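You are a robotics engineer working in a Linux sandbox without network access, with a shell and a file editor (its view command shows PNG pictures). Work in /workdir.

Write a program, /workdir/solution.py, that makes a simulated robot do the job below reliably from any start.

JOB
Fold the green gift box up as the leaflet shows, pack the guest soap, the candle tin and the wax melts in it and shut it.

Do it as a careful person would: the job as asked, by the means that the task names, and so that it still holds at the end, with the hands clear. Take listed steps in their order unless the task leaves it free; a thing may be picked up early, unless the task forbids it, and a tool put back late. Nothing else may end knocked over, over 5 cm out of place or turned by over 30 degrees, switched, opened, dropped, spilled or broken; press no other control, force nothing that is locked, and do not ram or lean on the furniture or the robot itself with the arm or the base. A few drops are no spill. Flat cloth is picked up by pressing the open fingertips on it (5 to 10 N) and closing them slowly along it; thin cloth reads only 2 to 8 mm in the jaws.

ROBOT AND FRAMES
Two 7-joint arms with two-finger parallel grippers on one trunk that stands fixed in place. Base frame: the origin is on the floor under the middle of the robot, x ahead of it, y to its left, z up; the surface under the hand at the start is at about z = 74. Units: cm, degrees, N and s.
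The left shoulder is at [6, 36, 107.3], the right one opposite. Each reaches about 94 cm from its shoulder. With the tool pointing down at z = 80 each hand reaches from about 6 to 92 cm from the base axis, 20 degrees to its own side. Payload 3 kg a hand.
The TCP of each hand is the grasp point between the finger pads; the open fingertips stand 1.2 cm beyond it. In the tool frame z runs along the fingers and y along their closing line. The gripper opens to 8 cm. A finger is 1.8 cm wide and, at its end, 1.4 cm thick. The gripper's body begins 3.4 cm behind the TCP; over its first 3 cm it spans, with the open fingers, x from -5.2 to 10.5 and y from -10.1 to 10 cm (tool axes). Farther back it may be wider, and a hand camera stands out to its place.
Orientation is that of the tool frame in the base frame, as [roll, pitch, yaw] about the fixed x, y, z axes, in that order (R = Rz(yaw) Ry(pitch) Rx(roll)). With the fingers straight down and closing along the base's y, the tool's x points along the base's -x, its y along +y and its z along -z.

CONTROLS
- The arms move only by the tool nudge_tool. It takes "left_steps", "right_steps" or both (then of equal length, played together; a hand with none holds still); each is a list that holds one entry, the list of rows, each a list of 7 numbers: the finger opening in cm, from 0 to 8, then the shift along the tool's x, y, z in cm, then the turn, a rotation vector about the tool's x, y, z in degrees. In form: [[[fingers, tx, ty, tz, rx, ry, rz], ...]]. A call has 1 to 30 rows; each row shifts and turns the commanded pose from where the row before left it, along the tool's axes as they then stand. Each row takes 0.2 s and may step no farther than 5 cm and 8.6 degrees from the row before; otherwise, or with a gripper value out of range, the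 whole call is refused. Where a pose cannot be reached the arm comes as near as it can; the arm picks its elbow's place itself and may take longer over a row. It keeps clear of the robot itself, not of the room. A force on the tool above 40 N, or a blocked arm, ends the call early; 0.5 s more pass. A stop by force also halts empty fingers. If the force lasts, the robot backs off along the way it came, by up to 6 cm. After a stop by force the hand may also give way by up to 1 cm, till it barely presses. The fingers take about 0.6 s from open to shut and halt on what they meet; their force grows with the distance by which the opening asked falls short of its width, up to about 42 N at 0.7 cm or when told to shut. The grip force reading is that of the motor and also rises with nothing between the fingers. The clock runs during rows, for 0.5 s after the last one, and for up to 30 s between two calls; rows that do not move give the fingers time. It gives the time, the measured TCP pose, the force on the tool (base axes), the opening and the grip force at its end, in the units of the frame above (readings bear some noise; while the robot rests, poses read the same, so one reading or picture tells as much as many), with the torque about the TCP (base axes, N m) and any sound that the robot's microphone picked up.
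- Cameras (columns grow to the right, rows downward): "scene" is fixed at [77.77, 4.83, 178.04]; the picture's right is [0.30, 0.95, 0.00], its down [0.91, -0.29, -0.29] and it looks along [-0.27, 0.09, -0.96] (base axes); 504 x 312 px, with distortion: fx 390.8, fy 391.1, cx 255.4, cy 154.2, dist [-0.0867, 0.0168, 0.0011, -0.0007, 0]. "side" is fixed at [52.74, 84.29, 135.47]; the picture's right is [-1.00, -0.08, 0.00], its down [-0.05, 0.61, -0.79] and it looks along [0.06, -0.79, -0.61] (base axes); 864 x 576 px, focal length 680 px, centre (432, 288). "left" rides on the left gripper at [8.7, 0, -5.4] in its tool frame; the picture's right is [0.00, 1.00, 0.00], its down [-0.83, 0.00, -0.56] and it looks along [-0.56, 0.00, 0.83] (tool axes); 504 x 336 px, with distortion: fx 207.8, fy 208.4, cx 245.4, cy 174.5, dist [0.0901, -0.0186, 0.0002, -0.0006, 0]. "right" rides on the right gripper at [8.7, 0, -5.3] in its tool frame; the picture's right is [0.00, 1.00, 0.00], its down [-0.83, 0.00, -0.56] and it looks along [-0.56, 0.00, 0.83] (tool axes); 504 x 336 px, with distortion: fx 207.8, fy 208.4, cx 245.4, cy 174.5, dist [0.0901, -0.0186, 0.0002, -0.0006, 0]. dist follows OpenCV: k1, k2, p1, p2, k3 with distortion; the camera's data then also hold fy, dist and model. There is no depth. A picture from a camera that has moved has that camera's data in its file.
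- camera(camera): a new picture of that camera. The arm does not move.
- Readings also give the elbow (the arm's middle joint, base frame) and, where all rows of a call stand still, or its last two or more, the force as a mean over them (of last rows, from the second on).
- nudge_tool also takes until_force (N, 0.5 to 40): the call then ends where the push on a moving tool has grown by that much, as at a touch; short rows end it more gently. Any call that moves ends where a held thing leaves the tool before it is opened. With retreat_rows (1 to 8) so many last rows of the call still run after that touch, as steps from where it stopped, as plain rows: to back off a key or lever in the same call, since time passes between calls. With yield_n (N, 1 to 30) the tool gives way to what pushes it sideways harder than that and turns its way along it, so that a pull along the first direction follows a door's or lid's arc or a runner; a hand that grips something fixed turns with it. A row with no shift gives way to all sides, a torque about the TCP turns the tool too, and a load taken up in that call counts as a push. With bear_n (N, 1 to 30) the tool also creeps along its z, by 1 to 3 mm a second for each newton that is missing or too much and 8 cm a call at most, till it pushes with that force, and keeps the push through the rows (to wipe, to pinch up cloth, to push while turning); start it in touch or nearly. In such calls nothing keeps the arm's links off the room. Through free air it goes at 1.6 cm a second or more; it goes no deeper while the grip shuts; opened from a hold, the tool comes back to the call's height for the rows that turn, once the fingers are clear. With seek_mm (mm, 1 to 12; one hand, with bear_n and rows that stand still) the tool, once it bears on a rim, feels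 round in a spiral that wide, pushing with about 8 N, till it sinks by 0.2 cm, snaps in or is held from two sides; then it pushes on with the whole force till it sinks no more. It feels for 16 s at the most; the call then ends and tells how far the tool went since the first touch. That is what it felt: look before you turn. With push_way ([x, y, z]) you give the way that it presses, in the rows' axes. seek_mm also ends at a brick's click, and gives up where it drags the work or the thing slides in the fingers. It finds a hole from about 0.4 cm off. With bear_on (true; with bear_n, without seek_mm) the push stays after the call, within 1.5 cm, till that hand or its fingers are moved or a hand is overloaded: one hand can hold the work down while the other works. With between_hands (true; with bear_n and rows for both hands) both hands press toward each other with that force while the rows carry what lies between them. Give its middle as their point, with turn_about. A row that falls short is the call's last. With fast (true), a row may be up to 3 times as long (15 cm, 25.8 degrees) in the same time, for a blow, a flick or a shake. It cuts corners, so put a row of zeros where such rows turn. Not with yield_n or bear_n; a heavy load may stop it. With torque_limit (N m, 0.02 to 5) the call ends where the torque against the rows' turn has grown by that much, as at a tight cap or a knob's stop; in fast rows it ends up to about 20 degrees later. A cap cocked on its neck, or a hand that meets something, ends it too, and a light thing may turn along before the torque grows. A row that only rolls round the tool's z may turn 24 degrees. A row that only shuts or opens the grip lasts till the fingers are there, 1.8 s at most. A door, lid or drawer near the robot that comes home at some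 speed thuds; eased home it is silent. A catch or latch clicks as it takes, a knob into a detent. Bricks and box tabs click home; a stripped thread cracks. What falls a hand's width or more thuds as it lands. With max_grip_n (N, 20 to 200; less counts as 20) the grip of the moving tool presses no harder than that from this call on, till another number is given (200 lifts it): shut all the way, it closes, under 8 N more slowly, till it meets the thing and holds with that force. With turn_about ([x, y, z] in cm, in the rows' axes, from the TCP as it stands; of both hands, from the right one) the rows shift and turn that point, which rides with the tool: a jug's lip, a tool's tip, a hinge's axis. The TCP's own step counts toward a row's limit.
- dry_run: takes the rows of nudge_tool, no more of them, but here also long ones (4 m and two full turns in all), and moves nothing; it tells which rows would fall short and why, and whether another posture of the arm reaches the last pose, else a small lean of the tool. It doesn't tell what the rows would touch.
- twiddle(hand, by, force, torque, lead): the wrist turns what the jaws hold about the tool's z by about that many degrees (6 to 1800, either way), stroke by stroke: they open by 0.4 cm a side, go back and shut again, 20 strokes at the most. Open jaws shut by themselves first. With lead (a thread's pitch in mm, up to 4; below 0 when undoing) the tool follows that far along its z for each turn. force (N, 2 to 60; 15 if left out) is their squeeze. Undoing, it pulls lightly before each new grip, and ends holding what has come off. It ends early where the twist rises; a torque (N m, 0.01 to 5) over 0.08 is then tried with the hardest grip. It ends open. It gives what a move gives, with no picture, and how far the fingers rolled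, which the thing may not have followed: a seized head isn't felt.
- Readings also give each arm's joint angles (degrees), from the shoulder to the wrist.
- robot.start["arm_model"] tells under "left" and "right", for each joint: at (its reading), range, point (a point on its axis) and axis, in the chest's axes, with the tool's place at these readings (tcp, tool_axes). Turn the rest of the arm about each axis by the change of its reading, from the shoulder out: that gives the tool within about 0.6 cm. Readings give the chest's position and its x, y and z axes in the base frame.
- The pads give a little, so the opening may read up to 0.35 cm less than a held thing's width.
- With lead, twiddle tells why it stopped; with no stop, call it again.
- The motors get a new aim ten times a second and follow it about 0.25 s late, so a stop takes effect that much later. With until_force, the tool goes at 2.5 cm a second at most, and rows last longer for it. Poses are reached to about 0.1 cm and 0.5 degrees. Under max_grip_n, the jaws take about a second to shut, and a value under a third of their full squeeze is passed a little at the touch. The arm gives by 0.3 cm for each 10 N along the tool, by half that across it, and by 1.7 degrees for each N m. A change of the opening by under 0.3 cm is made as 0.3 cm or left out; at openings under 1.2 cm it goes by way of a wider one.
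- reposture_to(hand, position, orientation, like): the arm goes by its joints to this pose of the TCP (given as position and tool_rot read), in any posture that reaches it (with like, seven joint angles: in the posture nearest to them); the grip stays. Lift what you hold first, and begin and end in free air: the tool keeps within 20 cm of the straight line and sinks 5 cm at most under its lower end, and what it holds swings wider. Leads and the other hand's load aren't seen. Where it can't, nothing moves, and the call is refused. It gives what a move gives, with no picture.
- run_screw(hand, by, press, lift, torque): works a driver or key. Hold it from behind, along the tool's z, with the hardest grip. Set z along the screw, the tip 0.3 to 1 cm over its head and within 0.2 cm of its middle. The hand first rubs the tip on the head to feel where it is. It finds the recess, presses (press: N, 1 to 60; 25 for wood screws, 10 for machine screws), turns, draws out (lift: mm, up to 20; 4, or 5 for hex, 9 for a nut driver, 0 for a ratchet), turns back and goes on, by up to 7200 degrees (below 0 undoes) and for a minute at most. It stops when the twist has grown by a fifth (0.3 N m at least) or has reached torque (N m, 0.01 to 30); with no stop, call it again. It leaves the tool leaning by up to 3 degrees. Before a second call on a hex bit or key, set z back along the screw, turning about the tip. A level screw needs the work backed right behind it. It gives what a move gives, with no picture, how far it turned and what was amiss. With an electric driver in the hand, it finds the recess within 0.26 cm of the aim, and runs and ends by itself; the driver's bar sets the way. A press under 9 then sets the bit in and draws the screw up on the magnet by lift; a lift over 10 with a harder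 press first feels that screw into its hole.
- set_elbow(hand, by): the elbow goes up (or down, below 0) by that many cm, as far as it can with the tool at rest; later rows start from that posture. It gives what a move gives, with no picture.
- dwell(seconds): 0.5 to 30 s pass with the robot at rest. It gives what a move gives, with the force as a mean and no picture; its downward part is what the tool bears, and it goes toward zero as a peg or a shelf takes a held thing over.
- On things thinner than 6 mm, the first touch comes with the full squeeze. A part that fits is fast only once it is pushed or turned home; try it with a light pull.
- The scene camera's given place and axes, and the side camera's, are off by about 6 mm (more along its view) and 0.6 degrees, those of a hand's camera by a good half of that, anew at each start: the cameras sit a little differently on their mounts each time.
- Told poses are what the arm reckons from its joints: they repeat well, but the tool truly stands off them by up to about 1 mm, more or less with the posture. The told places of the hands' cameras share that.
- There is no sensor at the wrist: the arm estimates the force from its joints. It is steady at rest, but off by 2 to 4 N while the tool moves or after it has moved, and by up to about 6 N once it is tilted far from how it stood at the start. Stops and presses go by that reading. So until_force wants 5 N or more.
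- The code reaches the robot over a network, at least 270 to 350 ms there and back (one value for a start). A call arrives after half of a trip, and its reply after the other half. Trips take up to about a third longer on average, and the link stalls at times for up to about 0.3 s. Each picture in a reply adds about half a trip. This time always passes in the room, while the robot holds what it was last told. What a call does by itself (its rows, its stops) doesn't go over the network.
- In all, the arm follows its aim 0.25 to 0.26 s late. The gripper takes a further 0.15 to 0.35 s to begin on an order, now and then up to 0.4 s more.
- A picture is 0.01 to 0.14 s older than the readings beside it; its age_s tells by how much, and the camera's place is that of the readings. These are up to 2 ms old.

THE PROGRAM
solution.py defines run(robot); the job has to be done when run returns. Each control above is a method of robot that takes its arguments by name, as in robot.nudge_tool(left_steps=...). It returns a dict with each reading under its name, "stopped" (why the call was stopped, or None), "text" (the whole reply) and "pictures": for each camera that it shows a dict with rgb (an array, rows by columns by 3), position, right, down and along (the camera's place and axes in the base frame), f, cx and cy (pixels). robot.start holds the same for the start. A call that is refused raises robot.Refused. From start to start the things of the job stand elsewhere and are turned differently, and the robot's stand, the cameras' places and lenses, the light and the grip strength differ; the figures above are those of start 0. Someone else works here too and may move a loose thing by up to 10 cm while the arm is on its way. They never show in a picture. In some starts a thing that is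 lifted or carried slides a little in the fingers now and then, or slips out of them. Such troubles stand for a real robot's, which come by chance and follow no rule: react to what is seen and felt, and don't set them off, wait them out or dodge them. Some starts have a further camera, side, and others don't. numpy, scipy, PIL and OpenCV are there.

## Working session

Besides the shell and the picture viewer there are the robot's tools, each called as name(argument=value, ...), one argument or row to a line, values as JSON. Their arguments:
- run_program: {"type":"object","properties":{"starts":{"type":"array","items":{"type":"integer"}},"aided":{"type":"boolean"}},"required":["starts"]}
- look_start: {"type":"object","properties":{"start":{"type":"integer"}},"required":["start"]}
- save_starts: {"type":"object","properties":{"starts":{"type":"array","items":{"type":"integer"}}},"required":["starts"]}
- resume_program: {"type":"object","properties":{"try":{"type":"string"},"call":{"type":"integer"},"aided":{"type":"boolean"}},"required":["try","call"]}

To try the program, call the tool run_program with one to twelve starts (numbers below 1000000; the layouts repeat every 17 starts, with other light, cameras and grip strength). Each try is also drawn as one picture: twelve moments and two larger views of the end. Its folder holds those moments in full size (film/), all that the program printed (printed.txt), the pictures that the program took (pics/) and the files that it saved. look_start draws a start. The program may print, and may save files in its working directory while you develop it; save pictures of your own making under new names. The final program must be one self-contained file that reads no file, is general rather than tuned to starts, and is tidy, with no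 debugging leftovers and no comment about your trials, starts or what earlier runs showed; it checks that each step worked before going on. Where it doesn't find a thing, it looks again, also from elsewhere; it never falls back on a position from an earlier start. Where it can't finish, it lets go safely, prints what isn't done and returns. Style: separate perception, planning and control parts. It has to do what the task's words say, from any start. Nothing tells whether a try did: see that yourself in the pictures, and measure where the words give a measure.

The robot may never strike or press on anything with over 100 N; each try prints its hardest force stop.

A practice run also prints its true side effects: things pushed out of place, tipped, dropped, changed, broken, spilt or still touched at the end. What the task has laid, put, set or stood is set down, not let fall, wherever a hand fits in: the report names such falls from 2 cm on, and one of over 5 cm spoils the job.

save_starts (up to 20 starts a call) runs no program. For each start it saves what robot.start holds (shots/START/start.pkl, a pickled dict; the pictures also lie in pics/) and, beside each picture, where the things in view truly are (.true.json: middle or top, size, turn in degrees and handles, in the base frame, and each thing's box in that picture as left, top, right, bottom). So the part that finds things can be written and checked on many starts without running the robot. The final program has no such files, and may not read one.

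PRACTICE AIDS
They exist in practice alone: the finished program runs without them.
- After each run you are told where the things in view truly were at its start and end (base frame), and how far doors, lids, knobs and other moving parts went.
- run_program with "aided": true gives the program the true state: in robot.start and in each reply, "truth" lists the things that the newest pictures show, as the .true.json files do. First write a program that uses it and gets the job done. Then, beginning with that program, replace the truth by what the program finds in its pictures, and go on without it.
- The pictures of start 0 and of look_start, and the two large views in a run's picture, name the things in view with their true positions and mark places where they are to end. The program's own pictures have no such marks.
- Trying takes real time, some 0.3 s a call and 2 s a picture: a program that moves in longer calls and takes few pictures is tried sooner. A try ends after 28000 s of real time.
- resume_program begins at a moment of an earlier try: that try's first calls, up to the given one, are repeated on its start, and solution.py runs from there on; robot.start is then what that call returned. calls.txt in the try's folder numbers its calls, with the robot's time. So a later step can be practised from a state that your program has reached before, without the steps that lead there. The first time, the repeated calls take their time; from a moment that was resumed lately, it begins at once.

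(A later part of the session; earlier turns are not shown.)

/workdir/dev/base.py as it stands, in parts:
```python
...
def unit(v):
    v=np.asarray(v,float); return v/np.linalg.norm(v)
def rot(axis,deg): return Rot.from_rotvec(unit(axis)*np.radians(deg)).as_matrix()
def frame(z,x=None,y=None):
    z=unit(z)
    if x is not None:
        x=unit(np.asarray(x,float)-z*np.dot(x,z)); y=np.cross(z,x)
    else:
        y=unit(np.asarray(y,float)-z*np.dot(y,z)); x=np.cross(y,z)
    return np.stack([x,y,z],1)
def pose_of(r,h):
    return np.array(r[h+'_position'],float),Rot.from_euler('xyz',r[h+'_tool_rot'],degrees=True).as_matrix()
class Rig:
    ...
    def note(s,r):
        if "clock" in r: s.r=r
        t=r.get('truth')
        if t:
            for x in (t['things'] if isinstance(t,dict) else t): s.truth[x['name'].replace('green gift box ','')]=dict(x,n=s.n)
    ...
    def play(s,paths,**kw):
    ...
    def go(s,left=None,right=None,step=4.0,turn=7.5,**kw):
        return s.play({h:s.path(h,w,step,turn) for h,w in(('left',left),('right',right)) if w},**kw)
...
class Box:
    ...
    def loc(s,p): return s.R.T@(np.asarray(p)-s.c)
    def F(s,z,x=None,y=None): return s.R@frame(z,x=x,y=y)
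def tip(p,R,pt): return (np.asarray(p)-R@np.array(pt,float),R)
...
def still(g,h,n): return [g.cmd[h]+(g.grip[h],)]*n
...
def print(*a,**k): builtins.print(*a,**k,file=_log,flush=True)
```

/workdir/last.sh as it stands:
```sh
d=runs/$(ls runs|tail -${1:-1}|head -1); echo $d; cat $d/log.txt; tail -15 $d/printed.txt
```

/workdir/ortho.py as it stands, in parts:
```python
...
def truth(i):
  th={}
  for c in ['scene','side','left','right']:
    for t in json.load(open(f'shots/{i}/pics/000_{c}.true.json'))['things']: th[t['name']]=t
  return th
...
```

run_program(
  starts=[6],
  aided=true,
)

```text
start 6: the program ran to its end; ended at 45 s after 22 calls; force stops 1, the hardest at 40 N; side effects: gift set is still touched; picture: runs/015_start6/film.png
truly, at the start (base frame, cm): green gift box middle [58.0, -5.0, 74.1], turned -2.0 degrees; guest soap middle [44.0, -22.3, 75.1], turned -26.0 degrees; green gift box inside top [58.0, -4.8, 74.3], turned -2.0 degrees; candle tin middle [64.4, -35.8, 75.1], turned -15.0 degrees; wax melts middle [46.7, -32.6, 75.0], turned 111.0 degrees; green gift box back wall middle [58.5, 6.2, 74.1], turned to -0.0 degrees (shut 90.0, open 0.0); green gift box right back ear middle [69.1, 5.7, 74.1], turned to 0.0 degrees (shut 90.0, open 0.0); green gift box right side middle [68.7, -5.4, 74.1], turned to -0.0 degrees (shut 90.0, open 0.0); green gift box lid middle [58.9, 16.8, 74.1], turned to 0.0 degrees (shut 90.0, open 0.0); green gift box left back ear middle [47.8, 6.6, 74.1], turned to 0.0 degrees (shut 90.0, open 0.0); green gift box right lid wing middle [68.6, 16.7, 74.1], turned to 0.0 degrees (shut 90.0, open 0.0); green gift box left side middle [47.4, -4.5, 74.1], turned to -0.0 degrees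 (shut 90.0, open 0.0); green gift box left lid wing middle [49.3, 17.6, 74.1], turned to 0.0 degrees (shut 90.0, open 0.0); green gift box front wall middle [57.5, -16.2, 74.1], turned to -0.0 degrees (shut 90.0, open 0.0); gift box leaflet middle [89.5, 11.9, 87.3], turned -103.0 degrees; green gift box right front ear middle [68.2, -16.7, 74.1], turned to -0.0 degrees (shut 90.0, open 0.0)
truly, at the end (base frame, cm): green gift box middle [58.9, -4.8, 74.1], turned -2.0 degrees; guest soap middle [44.0, -22.3, 75.1], turned -26.0 degrees; green gift box inside top [58.9, -4.6, 74.3], turned -2.0 degrees; candle tin middle [64.4, -35.8, 75.1], turned -15.0 degrees; wax melts middle [46.7, -32.6, 75.0], turned 111.0 degrees; green gift box right side middle [69.6, -5.1, 74.2], turned to 1.0 degrees (shut 90.0, open 0.0); green gift box left side middle [48.3, -4.5, 74.2], turned to 0.2 degrees (shut 90.0, open 0.0); green gift box right front ear middle [69.2, -16.4, 74.2], turned to 0.0 degrees (shut 90.0, open 0.0); green gift box front wall middle [58.6, -16.0, 74.2], turned to 0.0 degrees (shut 90.0, open 0.0); green gift box right back ear middle [69.9, 6.0, 74.2], turned to 0.0 degrees (shut 90.0, open 0.0); green gift box back wall middle [59.3, 6.4, 74.2], turned to 0.0 degrees (shut 90.0, open 0.0); green gift box left front ear middle [47.9, -15.7, 74.2], turned to 0.0 degrees (shut 90.0, open 0.0); green gift box left back ear middle [48.6, 6.7, 74.2], turned to 0.3 degrees (shut 90.0, open 0.0); green gift box wall top middle [58.5, -18.8, 74.2], turned to -0.0 degrees (shut 90.0, open 0.0); green gift box inner wall middle [58.4, -21.6, 74.2], turned to -0.0 degrees (shut 90.0, open 0.0); green gift box lid middle [59.6, 17.0, 74.2], turned to -0.0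 degrees (shut 90.0, open 0.0)
truly, parts that move: green gift box back wall turns from 90 (shut) to 0 (open) degrees: -0 at the start, -0 to 0.3 on the way, 0 at the end; green gift box right back ear turns from 90 (shut) to 0 (open) degrees: 0 at the start, 0 to 0 on the way, 0 at the end; green gift box right side turns from 90 (shut) to 0 (open) degrees: -0 at the start, -0 to 1 on the way, 1 at the end; green gift box lid turns from 90 (shut) to 0 (open) degrees: 0 at the start, 0 to 0 on the way, -0 at the end; green gift box left back ear turns from 90 (shut) to 0 (open) degrees: 0 at the start, 0 to 0.4 on the way, 0.3 at the end; green gift box right lid wing turns from 90 (shut) to 0 (open) degrees: 0 at the start, 0 to 0 on the way, 0 at the end; green gift box left side turns from 90 (shut) to 0 (open) degrees: -0 at the start, -0 to 11.7 on the way, 0.2 at the end; green gift box left lid wing turns from 90 (shut) to 0 (open) degrees: 0 at the start, 0 to 0 on the way, 0 at the end
```

```bash
cd /workdir; sh last.sh | cut -c1-130
```

```text
runs/015_start6
outer .35 [-13.    -0.01   0.05] [-8.4  1.9  5.3] [-1.3 -4.2 26.9] -0.0 [-8.11  0.12  0.2 ] 
   6 [-12.97   0.     0.37] [-8.   0.  -0.9] [-0.8 -4.  26.7] 3.5 [-8.11  0.12  0.2 ] 
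   12 [-12.87  -0.01   0.8 ] [-8.   0.1 -2.2] [-0.5 -3.6 26.7] 8.2 [-8.11  0.12  0.2 ] 
   18 [-12.8    0.03   1.22] [-10.5  -0.1  -2.3] [ 1.1 -3.1 26. ] 9.9 [-8.01  0.12  0.4 ] 
   rel [-14.32  -0.01   1.1 ] [-1.   0.5  0.5] [ 1.2 -2.8 25.7] -0.0 [-8.01  0.22  0.2 ] 
outer .6 [-12.87  -0.06   0.05] [-12.2   3.3   5.6] [ 1.9 -2.5 25.1] -0.0 [-8.01  0.22  0.2 ] 
   6 [-12.84  -0.06   0.29] [-11.8   1.   -0.6] [ 3.  -2.  24.6] 2.7 [-7.91  0.22  0.2 ] 
   12 [-12.7   -0.03   0.81] [-12.2   0.6  -1.5] [ 3.9 -1.6 24.1] 8.4 [-7.91  0.22  0.2 ] 
   18 [-12.54  -0.04   1.26] [-15.3  -0.3  -1.1] [ 5.7 -0.9 23.7] 11.7 [-7.81  0.23  0.3 ] 
STOP stopped in row 7 (right hand): the force on the tool passed its limit at 40 N (the readings are from after the
   rel [-12.66   0.01   1.25] [-0.7 -0.2  0.4] [0.5 0.9 0.9] 0.1 [-7.91  0.22  0.2 ] 
outer .6 [-12.39   0.01   0.05] [-4.3  0.9  4.7] [1.1 1.2 0.4] -0.0 [-7.41  0.24  0.2 ] 
   6 [-12.11   0.02   0.53] [-0.5  0.8  0.7] [1.  0.9 0.7] 0.2 [-7.21  0.25  0.2 ] 
   rel [-14.54   0.     0.5 ] [-0.3  0.3  0.3] [0.6 1.  0.8] 0.2 [-7.21  0.25  0.2 ] 
```

```bash
cd /workdir; cat > dev/e1.py <<'E'
def run(robot):
    g=Rig(robot); B=Box(g)
    RR=B.F([0,0.45,-1],x=[0,-1,0]); V=4.5
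    g.go(left=[(B.p(-16,V,12),B.F([0,0,-1],x=[0,1,0]),0)],right=[(B.p(1,-6.5,15),RR,7),(B.p(1,-6.5,2.),RR,7)])
    g.go(right=[(g.cmd['right'][0]-[0,0,1.5],RR)],step=.2,until_force=6)
    r=g.play({'right':still(g,'right',6)},bear_n=22,bear_on=True,push_way=(RR.T@[0,0,-1]).tolist())
    RL=B.F([0,0,-1],x=[0,1,0]); PT=[0,1.35,1.2]; push,drift=.5,.2
    T=lambda u,z:tip(B.p(u,V,z),RL,PT)+(0,)
    pad=lambda:B.loc(pose_of(g.r,'left')[0]+pose_of(g.r,'left')[1]@PT)
    def br(t): print(t,pad(),np.round(B.R.T@g.r['left_contact_force'],1),np.round(B.R.T@g.r['right_contact_force'],1),g.truth['left side']['now'],B.loc(g.truth['left side']['pivot']),g.truth['green gift box']['yaw'])
    e=B.loc(g.truth['left side']['pivot'])[0]-5
    g.go(left=[T(e-.8,2),T(e-.8,.4)])
    g.go(left=[T(e-.8,-.5)],step=.2,until_force=5)
    z=pad()[2]-.03
    g.go(left=[T(e+push,z)],step=.3); br('push')
    A=lambda a:T(e+push+drift*min(a,25)/15+5*(1-math.cos(math.radians(a))),z+5*math.sin(math.radians(a)))
    for a0 in range(0,42,6):
        g.go(left=[A(a0+2),A(a0+4),A(a0+6)]); br('   %d'%(a0+6))
        if g.truth['left side']['now']<2: return
    p=pad()
    g.go(left=[T(p[0]+.6,p[2]-.3)],step=.2); br('in')
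    g.go(left=[T(p[0]-2,p[2]-.3)],step=.3); br('   rel')
    if g.truth['left side']['now']<8: return
    g.go(left=[T(-14,2),T(-14,.3),T(-12,.3),T(-11,3.5)],step=.5); br('under')
    for u in (-10,-9,-8,-7,-6,-5):
        g.go(left=[T(u,3.5)],step=.5); br(u)
        g.go(left=[T(u-3.5,3.5)],step=1); br('  rel')
    g.n+=1;g.note(robot.dwell(seconds=10)); br('')
E
cat dev/base.py dev/e1.py > solution.py
```

```text
(no output)
```

run_program(
  starts=[6],
  aided=true,
)

```text
start 6: the program ran to its end; ended at 68 s after 29 calls; force stops 0; side effects: gift set is still touched; picture: runs/016_start6/film.png
truly, at the start (base frame, cm): green gift box middle [58.0, -5.0, 74.1], turned -2.0 degrees; guest soap middle [44.0, -22.3, 75.1], turned -26.0 degrees; green gift box inside top [58.0, -4.8, 74.3], turned -2.0 degrees; candle tin middle [64.4, -35.8, 75.1], turned -15.0 degrees; wax melts middle [46.7, -32.6, 75.0], turned 111.0 degrees; green gift box back wall middle [58.5, 6.2, 74.1], turned to -0.0 degrees (shut 90.0, open 0.0); green gift box right back ear middle [69.1, 5.7, 74.1], turned to 0.0 degrees (shut 90.0, open 0.0); green gift box right side middle [68.7, -5.4, 74.1], turned to -0.0 degrees (shut 90.0, open 0.0); green gift box lid middle [58.9, 16.8, 74.1], turned to 0.0 degrees (shut 90.0, open 0.0); green gift box left back ear middle [47.8, 6.6, 74.1], turned to 0.0 degrees (shut 90.0, open 0.0); green gift box right lid wing middle [68.6, 16.7, 74.1], turned to 0.0 degrees (shut 90.0, open 0.0); green gift box left side middle [47.4, -4.5, 74.1], turned to -0.0 degrees (shut 90.0, open 0.0); green gift box left lid wing middle [49.3, 17.6, 74.1], turned to 0.0 degrees (shut 90.0, open 0.0); green gift box front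 wall middle [57.5, -16.2, 74.1], turned to -0.0 degrees (shut 90.0, open 0.0); gift box leaflet middle [89.5, 11.9, 87.3], turned -103.0 degrees; green gift box right front ear middle [68.2, -16.7, 74.1], turned to -0.0 degrees (shut 90.0, open 0.0)
truly, at the end (base frame, cm): green gift box middle [58.7, -5.2, 74.1], turned -4.0 degrees; guest soap middle [44.0, -22.3, 75.1], turned -26.0 degrees; green gift box inside top [58.7, -5.0, 74.3], turned -4.0 degrees; candle tin middle [64.4, -35.8, 75.1], turned -15.0 degrees; wax melts middle [46.7, -32.6, 75.0], turned 111.0 degrees; green gift box front wall middle [57.9, -16.3, 74.2], turned to 0.0 degrees (shut 90.0, open 0.0); green gift box left side middle [48.2, -4.4, 75.0], turned to 19.9 degrees (shut 90.0, open 0.0); green gift box wall top middle [57.6, -19.1, 74.2], turned to -0.0 degrees (shut 90.0, open 0.0); green gift box left back ear middle [49.1, 6.7, 75.0], turned to 0.0 degrees (shut 90.0, open 0.0); green gift box inner wall middle [57.4, -21.9, 74.2], turned to -0.0 degrees (shut 90.0, open 0.0); green gift box right front ear middle [68.5, -17.2, 74.2], turned to 0.0 degrees (shut 90.0, open 0.0); green gift box right side middle [69.3, -6.0, 74.2], turned to 0.0 degrees (shut 90.0, open 0.0); green gift box left front ear middle [47.4, -15.6, 75.0], turned to 0.0 degrees (shut 90.0, open 0.0); green gift box back wall middle [59.5, 6.0, 74.1], turned to 0.0 degrees (shut 90.0, open 0.0); green gift box left lid wing middle [50.7, 17.7, 74.2], turned to 0.0 degrees (shut 90.0, open 0.0); green gift box right back ear middle [70.1, 5.1, 74.2], turned to 0.0 degrees (shut 90.0, open 0.0)
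truly, parts that move: green gift box back wall turns from 90 (shut) to 0 (open) degrees: -0 at the start, -0.1 to -0 on the way, 0 at the end; green gift box right back ear turns from 90 (shut) to 0 (open) degrees: 0 at the start, 0 to 0 on the way, 0 at the end; green gift box right side turns from 90 (shut) to 0 (open) degrees: -0 at the start, -0 to -0 on the way, 0 at the end; green gift box lid turns from 90 (shut) to 0 (open) degrees: 0 at the start, 0 to 0 on the way, -0 at the end; green gift box left back ear turns from 90 (shut) to 0 (open) degrees: 0 at the start, 0 to 0 on the way, 0 at the end; green gift box right lid wing turns from 90 (shut) to 0 (open) degrees: 0 at the start, 0 to 0 on the way, 0 at the end; green gift box left side turns from 90 (shut) to 0 (open) degrees: -0 at the start, -0 to 46.9 on the way, 19.9 at the end; green gift box left lid wing turns from 90 (shut) to 0 (open) degrees: 0 at the start, 0 to 0 on the way, 0 at the end
```

```bash
cd /workdir; sh last.sh | cut -c1-130
```

```text
runs/016_start6
push [-12.85   4.5    0.05] [-12.2   1.1   6.6] [-3.6  0.6 22.2] -0.0 [-8.01  0.12  0.1 ] -3.0
   6 [-12.68   4.57   0.34] [-8.1  1.3 -0.1] [-1.8  0.9 21.4] 3.3 [-7.81  0.13  0.1 ] -3.0
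   12 [-12.55   4.59   0.79] [-7.4  1.2 -1.3] [-0.8  0.9 20.4] 8.5 [-7.81  0.13  0.2 ] -3.0
   18 [-12.41   4.62   1.27] [-9.   1.9 -2.5] [-0.2 -0.  22.4] 13.7 [-7.71  0.13  0.2 ] -3.0
   24 [-12.21   4.64   1.71] [-10.7   3.8  -1.8] [ 0.6 -0.1 22.2] 19.3 [-7.71  0.13  0.2 ] -3.0
   30 [-11.94   4.67   2.25] [-11.2   4.5  -0.7] [ 1.4  0.1 22. ] 26.1 [-7.61  0.23  0.1 ] -3.0
   36 [-11.27   4.46   2.97] [-2.5  0.5  0.6] [ 1.3 -0.1 21.7] 8.3 [-7.51  0.24  0.1 ] -4.0
   42 [-10.94   4.5    3.34] [-2.   0.   1.2] [ 0.9 -0.2 22.3] 8.3 [-7.51  0.24  0.1 ] -4.0
in [-10.25   4.46   3.04] [-2.2  0.   0.6] [ 1.3  0.3 21.9] 8.3 [-7.51  0.24  0.1 ] -4.0
   rel [-12.89   4.47   3.06] [-0.1  0.6  0.6] [ 1.2  0.  22. ] 8.3 [-7.51  0.24  0.1 ] -4.0
under [-11.11   4.52   3.33] [-5.3 -0.8 -1.8] [ 1.6  0.3 21.5] 41.8 [-7.51  0.24  0.2 ] -4.0
-10 [-10.47   4.53   3.66] [-16.2   3.7   8.6] [ 4.2  0.4 20.2] 46.9 [-7.41  0.24  0.1 ] -5.0
  rel [-13.46   4.52   3.5 ] [-0.5  0.2  0.3] [ 3.5  1.  23.3] 19.9 [-7.41  0.24  0.1 ] -5.0
-9 [-8.97  4.5   3.53] [-1.   1.1  0.7] [ 4.2  1.1 21.6] 19.9 [-7.41  0.24  0.1 ] -4.0
  rel [-12.5    4.47   3.52] [-0.9  0.8  0.4] [ 4.5  0.7 20.6] 19.9 [-7.41  0.24  0.1 ] -4.0
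-8 [-7.99  4.55  3.49] [-1.9  0.1 -1.2] [ 3.7  0.9 21.1] 19.9 [-7.41  0.24  0.1 ] -4.0
  rel [-11.52   4.5    3.51] [-1.4 -0.  -0.3] [ 3.9  0.6 21. ] 19.9 [-7.41  0.24  0.1 ] -4.0
-7 [-7.02  4.53  3.46] [-2.1  0.6  0. ] [ 3.7  0.6 21.2] 19.9 [-7.41  0.24  0.1 ] -4.0
  rel [-10.51   4.56   3.52] [-1.3  0.4  0. ] [ 3.8  0.5 20.9] 19.9 [-7.41  0.24  0.1 ] -4.0
-6 [-5.99  4.55  3.52] [-2.   0.   1.2] [ 3.5  0.8 21.4] 19.9 [-7.41  0.24  0.1 ] -4.0
  rel [-9.55  4.49  3.45] [-1.2 -0.1  1.1] [ 4.   1.  20.4] 19.9 [-7.41  0.24  0.1 ] -4.0
-5 [-5.07  4.5   3.48] [-0.9  0.3  0.8] [ 3.4  0.5 21. ] 19.9 [-7.41  0.24  0.1 ] -4.0
  rel [-8.57  4.51  3.53] [-0.6  0.3  1.1] [ 3.8  0.8 20.9] 19.9 [-7.41  0.24  0.1 ] -4.0
 [-8.57  4.52  3.5 ] [-0.5  0.3  1.1] [ 3.2  0.5 21.3] 19.9 [-7.41  0.24  0.1 ] -4.0
```

```bash
cd /workdir; cat > dev/e2.py <<'E'
def run(robot):
    g=Rig(robot); B=Box(g); V=6.8
    RL=B.F([0.0,0,-1],x=[0,1,0]); PT=[0,-4,1.2]
    T=lambda u,z:tip(B.p(u,V,z),RL,PT)+(8,)
    pad=lambda:B.loc(pose_of(g.r,'left')[0]+pose_of(g.r,'left')[1]@PT)
    def br(t): print(t,pad(),np.round(B.R.T@g.r['left_contact_force'],1),g.truth['left side']['now'],B.loc(g.truth['left side']['pivot']),g.truth['green gift box']['yaw'])
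    g.go(left=[(B.p(-10,V,8),RL,0),T(-14,4)])
    def A(a,out=0):
        h=B.loc(g.truth['left side']['pivot'])[0]; c,s=math.cos(math.radians(a)),math.sin(math.radians(a))
        if a<=90: return T(h-5*c-.15*s-out,.15+5*s-.15*c-.9)
        return T(h-4.2*c-.15*s-out*s,.15+4.2*s-.15*c-out*c)
    now=g.truth['left side']['now']
    g.go(left=[A(now,1),A(now,.2)])
    for top in (60,90,120,140,160,175):
        up=[A(a) for a in np.arange(now,top-3,6)]+[A(top)]
        g.go(left=up,step=1); br(top)
        if top==140: g.n+=1;g.note(robot.dwell(seconds=5)); br('')
        g.go(left=[A(a) for a in np.arange(top,max(now-12,15),-8)],step=1); br('  rel')
        now=g.truth['left side']['now']
    g.n+=1;g.note(robot.dwell(seconds=10)); br('')
    g.n+=1;g.note(robot.dwell(seconds=30)); br('')
E
cat dev/base.py dev/e2.py > solution.py
```

```text
(no output)
```

resume_program(
  try="016_start6",
  call=18,
  aided=true,
)

```text
start 6: the program ran to its end; ended at 130 s after 17 calls; force stops 2, the hardest at 52 N; side effects: gift set back is still touched; gift set left side is still touched; gift set left front ear is still touched; picture: runs/017_start6/film.png
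truly, at the start (base frame, cm): green gift box middle [58.0, -5.0, 74.1], turned -2.0 degrees; guest soap middle [44.0, -22.3, 75.1], turned -26.0 degrees; green gift box inside top [58.0, -4.8, 74.3], turned -2.0 degrees; candle tin middle [64.4, -35.8, 75.1], turned -15.0 degrees; wax melts middle [46.7, -32.6, 75.0], turned 111.0 degrees; green gift box back wall middle [58.5, 6.2, 74.1], turned to -0.0 degrees (shut 90.0, open 0.0); green gift box right back ear middle [69.1, 5.7, 74.1], turned to 0.0 degrees (shut 90.0, open 0.0); green gift box right side middle [68.7, -5.4, 74.1], turned to -0.0 degrees (shut 90.0, open 0.0); green gift box lid middle [58.9, 16.8, 74.1], turned to 0.0 degrees (shut 90.0, open 0.0); green gift box left back ear middle [47.8, 6.6, 74.1], turned to 0.0 degrees (shut 90.0, open 0.0); green gift box right lid wing middle [68.6, 16.7, 74.1], turned to 0.0 degrees (shut 90.0, open 0.0); green gift box left side middle [47.4, -4.5, 74.1], turned to -0.0 degrees (shut 90.0, open 0.0); green gift box left lid wing middle [49.3, 17.6, 74.1], turned to 0.0 degrees (shut 90.0, open 0.0); green gift box front wall middle [57.5, -16.2, 74.1], turned to -0.0 degrees (shut 90.0, open 0.0); gift box leaflet middle [89.5, 11.9, 87.3], turned -103.0 degrees; green gift box right front ear middle [68.2, -16.7, 74.1], turned to -0.0 degrees (shut 90.0, open 0.0)
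truly, at the end (base frame, cm): green gift box middle [65.1, -9.3, 74.1], turned -28.0 degrees; guest soap middle [44.0, -22.3, 75.1], turned -26.0 degrees; green gift box inside top [65.2, -9.2, 74.3], turned -28.0 degrees; candle tin middle [64.4, -35.8, 75.1], turned -15.0 degrees; wax melts middle [46.7, -32.6, 75.0], turned 111.0 degrees; green gift box left back ear middle [62.6, 4.7, 76.6], turned to 0.0 degrees (shut 90.0, open 0.0); green gift box back wall middle [70.4, 0.5, 74.1], turned to -0.0 degrees (shut 90.0, open 0.0); green gift box front wall middle [59.8, -19.2, 74.2], turned to 0.0 degrees (shut 90.0, open 0.0); green gift box left side middle [57.3, -5.1, 76.6], turned to 74.2 degrees (shut 90.0, open 0.0); green gift box left front ear middle [51.6, -14.8, 76.4], turned to -9.1 degrees (shut 90.0, open 0.0); green gift box wall top middle [58.5, -21.7, 74.2], turned to 0.0 degrees (shut 90.0, open 0.0); green gift box inner wall middle [57.1, -24.1, 74.2], turned to -0.0 degrees (shut 90.0, open 0.0); green gift box left lid wing middle [67.1, 14.8, 74.2], turned to 0.0 degrees (shut 90.0, open 0.0); green gift box lid middle [75.5, 9.9, 74.1], turned to 0.0 degrees (shut 90.0, open 0.0); green gift box right side middle [74.5, -14.4, 74.2], turned to 0.3 degrees (shut 90.0, open 0.0); green gift box right front ear middle [69.2, -24.3, 74.2], turned to 0.0 degrees (shut 90.0, open 0.0)
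truly, parts that move: green gift box back wall turns from 90 (shut) to 0 (open) degrees: -0 at the start, -0.1 to -0 on the way, -0 at the end; green gift box right back ear turns from 90 (shut) to 0 (open) degrees: 0 at the start, 0 to 0 on the way, 0 at the end; green gift box right side turns from 90 (shut) to 0 (open) degrees: -0 at the start, -0 to 0.3 on the way, 0.3 at the end; green gift box lid turns from 90 (shut) to 0 (open) degrees: 0 at the start, 0 to 0 on the way, 0 at the end; green gift box left back ear turns from 90 (shut) to 0 (open) degrees: 0 at the start, 0 to 0 on the way, 0 at the end; green gift box right lid wing turns from 90 (shut) to 0 (open) degrees: 0 at the start, 0 to 0 on the way, 0 at the end; green gift box left side turns from 90 (shut) to 0 (open) degrees: -0 at the start, -0 to 84.9 on the way, 74.2 at the end; green gift box left lid wing turns from 90 (shut) to 0 (open) degrees: 0 at the start, 0 to 0 on the way, 0 at the end
```

```bash
cd /workdir; sh last.sh | cut -c1-130
```

```text
runs/017_start6
60 [-11.09   6.78   3.52] [-6.5  1.2  0.5] 56.1 [-8.23 -0.02  0.1 ] -4.0
  rel [-13.01   6.73   0.74] [-1.   0.5  0.2] 23.4 [-8.23 -0.02  0.1 ] -5.0
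90 [-8.68  6.81  4.25] [-9.6  3.2  1.5] 84.9 [-8.13 -0.01  0.1 ] -5.0
  rel [-12.97   6.78   0.61] [-0.6  0.6  1.5] 42.1 [-8.13 -0.01  0.1 ] -5.0
STOP stopped in row 14 (right hand): the force on the tool passed its limit at 40 N (the readings are from after th
120 [-8.02  6.76  4.24] [-1.8 -0.1  1.4] 44.0 [-5.53  0.12  0.1 ] -11.0
  rel [-9.96  6.81  1.73] [-0.5  0.5  2.2] 33.3 [-5.53  0.12  0.1 ] -11.0
140 [-2.48  6.87  2.88] [-1.7  0.6  0.3] 41.8 [-5.03  0.16  0.1 ] -12.0
 [-2.47  6.85  2.86] [-1.6  0.2  0.3] 41.8 [-5.03  0.16  0.1 ] -12.0
  rel [-9.62  6.87  1.34] [-0.6 -0.3  0.8] 33.3 [-5.03  0.16  0.1 ] -12.0
160 [-1.18  6.89  1.53] [-0.3  0.3  1.9] 37.6 [-4.73  0.19  0.1 ] -12.0
  rel [-9.44  6.87  1.04] [-1.5 -0.7  0.5] 33.3 [-4.73  0.19  0.1 ] -12.0
175 [-0.66  6.92  0.63] [-4.3  1.   3.9] 54.4 [-1.1  0.   0.1] -27.0
STOP stopped in row 5 (left hand): the force on the tool passed its limit at 52 N (the readings are from after the 
  rel [1.09 6.67 0.44] [-7.3  3.1  2.9] 74.3 [-0.88 -0.28  0.1 ] -28.0
 [1.1  6.67 0.42] [-8.   3.4  4.1] 74.3 [-0.88 -0.28  0.1 ] -28.0
 [1.11 6.66 0.41] [-7.8  3.4  3.8] 74.2 [-0.87 -0.38  0.1 ] -28.0
```

```bash
cd /workdir; cat > dev/e1.py <<'E'
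def run(robot):
    g=Rig(robot); rng=np.random.default_rng(1); out=[]
    for k,(x,zz) in enumerate((([0,-1,0],[0,0,-1]),([0,1,0],[0,.3,-1]),([-1,0,0],[0,0,-1]))):
        RR=frame(zz,x=x); PR=np.array([55,-8,90.])
        g.go(left=[([55,28,95],frame([0,0,-1],x=[-1,0,0]),8*(k%2))],right=[(PR,RR,8*(k//2))])
        for i in range(70):
            yaw=rng.uniform(-10,190); t=rng.uniform(0,45); az=rng.uniform(20,160)
            R=rot([np.sin(np.radians(az)),-np.cos(np.radians(az)),0],-t)@frame([0,0,-1],x=[np.cos(np.radians(yaw)),np.sin(np.radians(yaw)),0])
            if i%5==0: R=rot([0,0,1],60)@R if yaw>120 else R
            d=unit([rng.uniform(-.7,.7),1,rng.uniform(-.2,.3)]); tgt=PR+rng.uniform(-1,1,3)*[7,0,4]-d*3
            a=tgt+d*30
            mid=(np.array([55,28,95.]),R)
            P=[mid,(a,R)]+[(a-d*j*1.2,R) for j in range(1,28)]
            rows=[];cur=g.cmd['left']
            for q in P:
                rows.append([g.grip['left']]+(cur[1].T@(q[0]-cur[0])).tolist()+Rot.from_matrix(cur[1].T@q[1]).as_rotvec(degrees=True).tolist());cur=q
            r=robot.dry_run(left_steps=[rows])
            out.append(dict(P=P,text=r['text'],right=pose_of(g.r,'right'),gl=g.grip['left'],gr=g.grip['right'],jr=g.r['right_joint angles'],jl=g.r['left_joint angles']))
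    pickle.dump(out,open('guard.pkl','wb'))
    for o in out[:8]: print(o['text'][-330:])
E
cat dev/base.py dev/e1.py > solution.py
```

```text
(no output)
```

run_program(
  starts=[9],
)

```text
start 9: the program ran to its end; ended at 90 s after 213 calls; force stops 0; side effects: none; picture: runs/018_start9/film.png
truly, at the start (base frame, cm): green gift box middle [66.3, 14.7, 74.1], turned 2.0 degrees; guest soap middle [59.3, -25.4, 75.1], turned 88.0 degrees; green gift box inside top [66.3, 14.9, 74.3], turned 2.0 degrees; candle tin middle [70.5, -18.2, 75.1], turned -165.0 degrees; wax melts middle [66.9, -28.1, 75.0], turned -27.0 degrees; green gift box left side middle [55.6, 14.4, 74.1], turned to 0.0 degrees (shut 90.0, open 0.0); green gift box left back ear middle [55.3, 25.5, 74.1], turned to 0.0 degrees (shut 90.0, open 0.0); green gift box left front ear middle [56.0, 3.1, 74.1], turned to -0.0 degrees (shut 90.0, open 0.0); green gift box back wall middle [66.0, 25.9, 74.1], turned to -0.0 degrees (shut 90.0, open 0.0); green gift box front wall middle [66.6, 3.5, 74.1], turned to -0.0 degrees (shut 90.0, open 0.0); green gift box wall top middle [66.7, 0.7, 74.1], turned to -0.0 degrees (shut 90.0, open 0.0); green gift box left lid wing middle [56.0, 36.6, 74.1], turned to 0.0 degrees (shut 90.0, open 0.0); green gift box inner wall middle [66.8, -2.1, 74.1], turned to 0.0 degrees (shut 90.0, open 0.0); green gift box right side middle [77.0, 15.0, 74.1], turned to 0.0 degrees (shut 90.0, open 0.0); green gift box lid middle [65.7, 36.5, 74.1], turned to 0.0 degrees (shut 90.0, open 0.0); green gift box right back ear middle [76.6, 26.1, 74.1], turned to 0.0 degrees (shut 90.0, open 0.0)
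truly, at the end (base frame, cm): green gift box middle [66.3, 14.7, 74.1], turned 2.0 degrees; guest soap middle [59.3, -25.4, 75.1], turned 88.0 degrees; green gift box inside top [66.3, 14.9, 74.3], turned 2.0 degrees; candle tin middle [70.5, -18.2, 75.1], turned -165.0 degrees; wax melts middle [66.9, -28.1, 75.0], turned -27.0 degrees; green gift box left front ear middle [56.0, 3.1, 74.1], turned to -0.0 degrees (shut 90.0, open 0.0); green gift box inner wall middle [66.8, -2.1, 74.1], turned to 0.0 degrees (shut 90.0, open 0.0); green gift box left back ear middle [55.3, 25.5, 74.1], turned to 0.0 degrees (shut 90.0, open 0.0); green gift box wall top middle [66.7, 0.7, 74.1], turned to -0.0 degrees (shut 90.0, open 0.0); green gift box left lid wing middle [56.0, 36.6, 74.1], turned to 0.0 degrees (shut 90.0, open 0.0); green gift box front wall middle [66.6, 3.5, 74.1], turned to -0.0 degrees (shut 90.0, open 0.0); green gift box back wall middle [66.0, 25.9, 74.1], turned to -0.0 degrees (shut 90.0, open 0.0); green gift box left side middle [55.6, 14.4, 74.1], turned to 0.0 degrees (shut 90.0, open 0.0); green gift box lid middle [65.7, 36.5, 74.1], turned to 0.0 degrees (shut 90.0, open 0.0); green gift box right front ear middle [77.3, 3.8, 74.1], turned to -0.0 degrees (shut 90.0, open 0.0); green gift box lid flap middle [65.4, 46.7, 74.1], turned to 0.0 degrees (shut 90.0, open 0.0)
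truly, parts that move: green gift box left side turns from 90 (shut) to 0 (open) degrees: 0 at the start, 0 to 0 on the way, 0 at the end; green gift box left back ear turns from 90 (shut) to 0 (open) degrees: 0 at the start, 0 to 0 on the way, 0 at the end; green gift box left front ear turns from 90 (shut) to 0 (open) degrees: -0 at the start, -0 to -0 on the way, -0 at the end; green gift box back wall turns from 90 (shut) to 0 (open) degrees: -0 at the start, -0 to -0 on the way, -0 at the end; green gift box front wall turns from 90 (shut) to 0 (open) degrees: -0 at the start, -0 to -0 on the way, -0 at the end; green gift box wall top turns from 90 (shut) to 0 (open) degrees: -0 at the start, -0 to -0 on the way, -0 at the end; green gift box left lid wing turns from 90 (shut) to 0 (open) degrees: 0 at the start, 0 to 0 on the way, 0 at the end; green gift box inner wall turns from 90 (shut) to 0 (open) degrees: 0 at the start, 0 to 0 on the way, 0 at the end
```

```bash
cd /workdir; sh last.sh | cut -c1-330
```

```text
runs/018_start9
left hand would fall short: row 24, 25, 26, 27, 28, 29 (row 24: the arm would meet the other arm; short by 1.2 cm and 0.0 degrees; no clear posture reaches the last pose from here; it does with the tool turned by [-25.0, 3.0, 16.0] degrees about the base axes)
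left hand would fall short: row 18, 19, 20, 21, 22, 23, 24, 25, 26, 27, 28, 29 (row 18: the arm would meet the other arm; short by 1.1 cm and 0.0 degrees; no clear posture reaches the last pose from here)
left hand would fall short: row 15, 16, 17, 18, 19, 20, 21, 22, 23, 24, 25, 26, 27, 28, 29 (row 15: the arm would meet the other arm; short by 0.8 cm and 0.0 degrees; no clear posture reaches the last pose from here)
left hand would fall short: row 26, 27, 28, 29 (row 26: the arm would meet the other arm; short by 0.9 cm and 0.0 degrees; no clear posture reaches the last pose from here; it does with the tool turned by [-22.0, 17.0, -12.0] degrees about the base axes)
left hand would fall short: row 26, 27, 28, 29 (row 26: the arm would meet the other arm; short by 1.0 cm and 0.0 degrees; no clear posture reaches the last pose from here; it does with the tool turned by [-14.0, -6.0, 1.0] degrees about the base axes)
left hand would fall short: row 26, 27, 28, 29 (row 26: the arm would meet the other arm; short by 1.3 cm and 0.0 degrees; no clear posture reaches the last pose from here; it does with the tool turned by [-27.0, -13.0, 5.0] degrees about the base axes)
left hand would fall short: row 25, 26, 27, 28, 29 (row 25: the arm would meet the other arm; short by 0.6 cm and 0.0 degrees; no clear posture reaches the last pose from here; it does with the tool turned by [-28.0, -11.0, -2.0] degrees about the base axes)
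left hand would fall short: row 23, 24, 25, 26, 27, 28, 29 (row 23: the arm would meet the other arm; short by 0.9 cm and 0.0 degrees; no clear posture reaches the last pose from here; it does with the tool turned by [4.0, -12.0, 8.0] degrees about the base axes)
```

```bash
cd /workdir; ls; ls dev runs; cat dev/base.py; cat last.sh
```

```text
dev
geo0.py
grid.py
last.sh
ortho.py
pics
runs
shots
solution.py
start0
v
dev:
base.py
e1.py
e2.py

runs:
002_start6
003_start0
004_start6
005_start6
006_start6
007_start6
008_start6
009_start6
010_start6
011_start6
012_start6
013_start6
014_start6
015_start6
016_start6
017_start6
018_start9
import math, pickle
import numpy as np, cv2
from scipy.spatial.transform import Rotation as Rot
np.set_printoptions(precision=2, suppress=True, linewidth=160)
def unit(v):
    v=np.asarray(v,float); return v/np.linalg.norm(v)
def rot(axis,deg): return Rot.from_rotvec(unit(axis)*np.radians(deg)).as_matrix()
def frame(z,x=None,y=None):
    z=unit(z)
    if x is not None:
        x=unit(np.asarray(x,float)-z*np.dot(x,z)); y=np.cross(z,x)
    else:
        y=unit(np.asarray(y,float)-z*np.dot(y,z)); x=np.cross(y,z)
    return np.stack([x,y,z],1)
def pose_of(r,h):
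    return np.array(r[h+'_position'],float),Rot.from_euler('xyz',r[h+'_tool_rot'],degrees=True).as_matrix()
class Rig:
    def __init__(s,robot):
        s.robot=robot; s.r=robot.start; s.n=0
        s.cmd={h:pose_of(s.r,h) for h in('left','right')}
        s.grip={h:min(8.,max(0.,s.r[h+'_grip_width'])) for h in s.cmd}
        s.truth={}; s.note(s.r)
    def note(s,r):
        if "clock" in r: s.r=r
        t=r.get('truth')
        if t:
            for x in (t['things'] if isinstance(t,dict) else t): s.truth[x['name'].replace('green gift box ','')]=dict(x,n=s.n)
    def sync(s,h): s.cmd[h]=pose_of(s.r,h)
    def line(s,a,b,step=4.0,turn=7.5,n=None):
        rv=Rot.from_matrix(a[1].T@b[1]).as_rotvec()
        n=n or max(1,math.ceil(max(np.linalg.norm(b[0]-a[0])/step,np.degrees(np.linalg.norm(rv))/turn)))
        return [(a[0]+(b[0]-a[0])*k/n,a[1]@Rot.from_rotvec(rv*k/n).as_matrix()) for k in range(1,n+1)]
    def path(s,h,way,step=4.0,turn=7.5):
        out=[];cur=s.cmd[h];g=s.grip[h]
        for w in way:
            if len(w)>2: g=w[2]
            w=(np.asarray(w[0],float),w[1])
            out+=[p+(g,) for p in s.line(cur,w,step,turn)];cur=w
        return out
    def play(s,paths,**kw):
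        n=max(len(p) for p in paths.values())
        paths={h:p+[p[-1]]*(n-len(p)) for h,p in paths.items()}
        for i in range(0,n,30):
            a={}
            for h,p in paths.items():
                rows=[];cur=s.cmd[h]
                for q in p[i:i+30]:
                    rows.append([float(q[2])]+(cur[1].T@(q[0]-cur[0])).tolist()+Rot.from_matrix(cur[1].T@q[1]).as_rotvec(degrees=True).tolist());cur=q
                a[h+'_steps']=[rows]; s.cmd[h]=cur[:2]; s.grip[h]=cur[2]
            r=s.robot.nudge_tool(**a,**kw); s.n+=1; s.note(r)
            extra={k:v for k,v in r.items() if not k.startswith(('stop','left_','right_','chest','left joints','right joints')) and k not in('text','clock','truth','pictures','stopped')}
            if extra: print('   extra',str(extra)[:400])
            if r['stopped'] or 'bear_n' in kw or 'yield_n' in kw:
                if r['stopped']: 'as was asked' in r['stopped'] or print('STOP',r['stopped'][:110])
                for h in paths: s.sync(h)
                if r['stopped']: break
        return r
    def go(s,left=None,right=None,step=4.0,turn=7.5,**kw):
        return s.play({h:s.path(h,w,step,turn) for h,w in(('left',left),('right',right)) if w},**kw)
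    def cam(s,c,name=None):
        r=s.robot.camera(camera=c); s.n+=1; s.note(r); p=r['pictures'][c]
        if name: pickle.dump(dict(p,r={k:v for k,v in r.items() if k!='pictures'}),open(name+'.pkl','wb')); cv2.imwrite(name+'.png',p['rgb'][...,::-1])
        return p
    def err(s,h):
        p,R=pose_of(s.r,h); return p-s.cmd[h][0],Rot.from_matrix(R@s.cmd[h][1].T).as_rotvec(degrees=True)
    def show(s,tag=''):
        print(tag,'t=%.1f'%s.r['clock'],'call',s.n,*[f"| {h[0]} e{s.err(h)[0]} {np.linalg.norm(s.err(h)[1]):.1f}d F{np.array(s.r[h+'_contact_force'])} g{s.r[h+'_grip_width']}" for h in s.cmd])
    def angles(s):
        print('   ',{k:v['now'] for k,v in s.truth.items() if 'now' in v and abs(v['now'])>0.4}, s.truth['green gift box']['centre'],s.truth['green gift box']['yaw'],s.truth['green gift box']['tilt'])
class Box:
    def __init__(s,g):
        b=g.truth['green gift box']; s.c=np.array([b['centre'][0],b['centre'][1],74.]); a=np.radians(b['yaw'])
        s.R=rot([0,0,1],b['yaw'])
    def p(s,u,v,z): return s.c+s.R@np.array([u,v,z],float)
    def d(s,u,v,z): return s.R@np.array([u,v,z],float)
    def loc(s,p): return s.R.T@(np.asarray(p)-s.c)
    def F(s,z,x=None,y=None): return s.R@frame(z,x=x,y=y)
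def tip(p,R,pt): return (np.asarray(p)-R@np.array(pt,float),R)
def brief(g,B,tag=''):
    a={k:v['now'] for k,v in g.truth.items() if 'now' in v and abs(v['now'])>0.4 and v['n']==g.n}
    b=g.truth['green gift box']
    print(tag,*[f"{h[0]}{B.loc(g.r[h+'_position'])} F{np.round(B.R.T@g.r[h+'_contact_force'],0)}" for h in g.cmd],a,b['centre'],b['yaw'],b['tilt'],g.r.get('sound',''))
def still(g,h,n): return [g.cmd[h]+(g.grip[h],)]*n
import builtins
_log=open('log.txt','w')
def print(*a,**k): builtins.print(*a,**k,file=_log,flush=True)
d=runs/$(ls runs|tail -${1:-1}|head -1); echo $d; cat $d/log.txt; tail -15 $d/printed.txt
```

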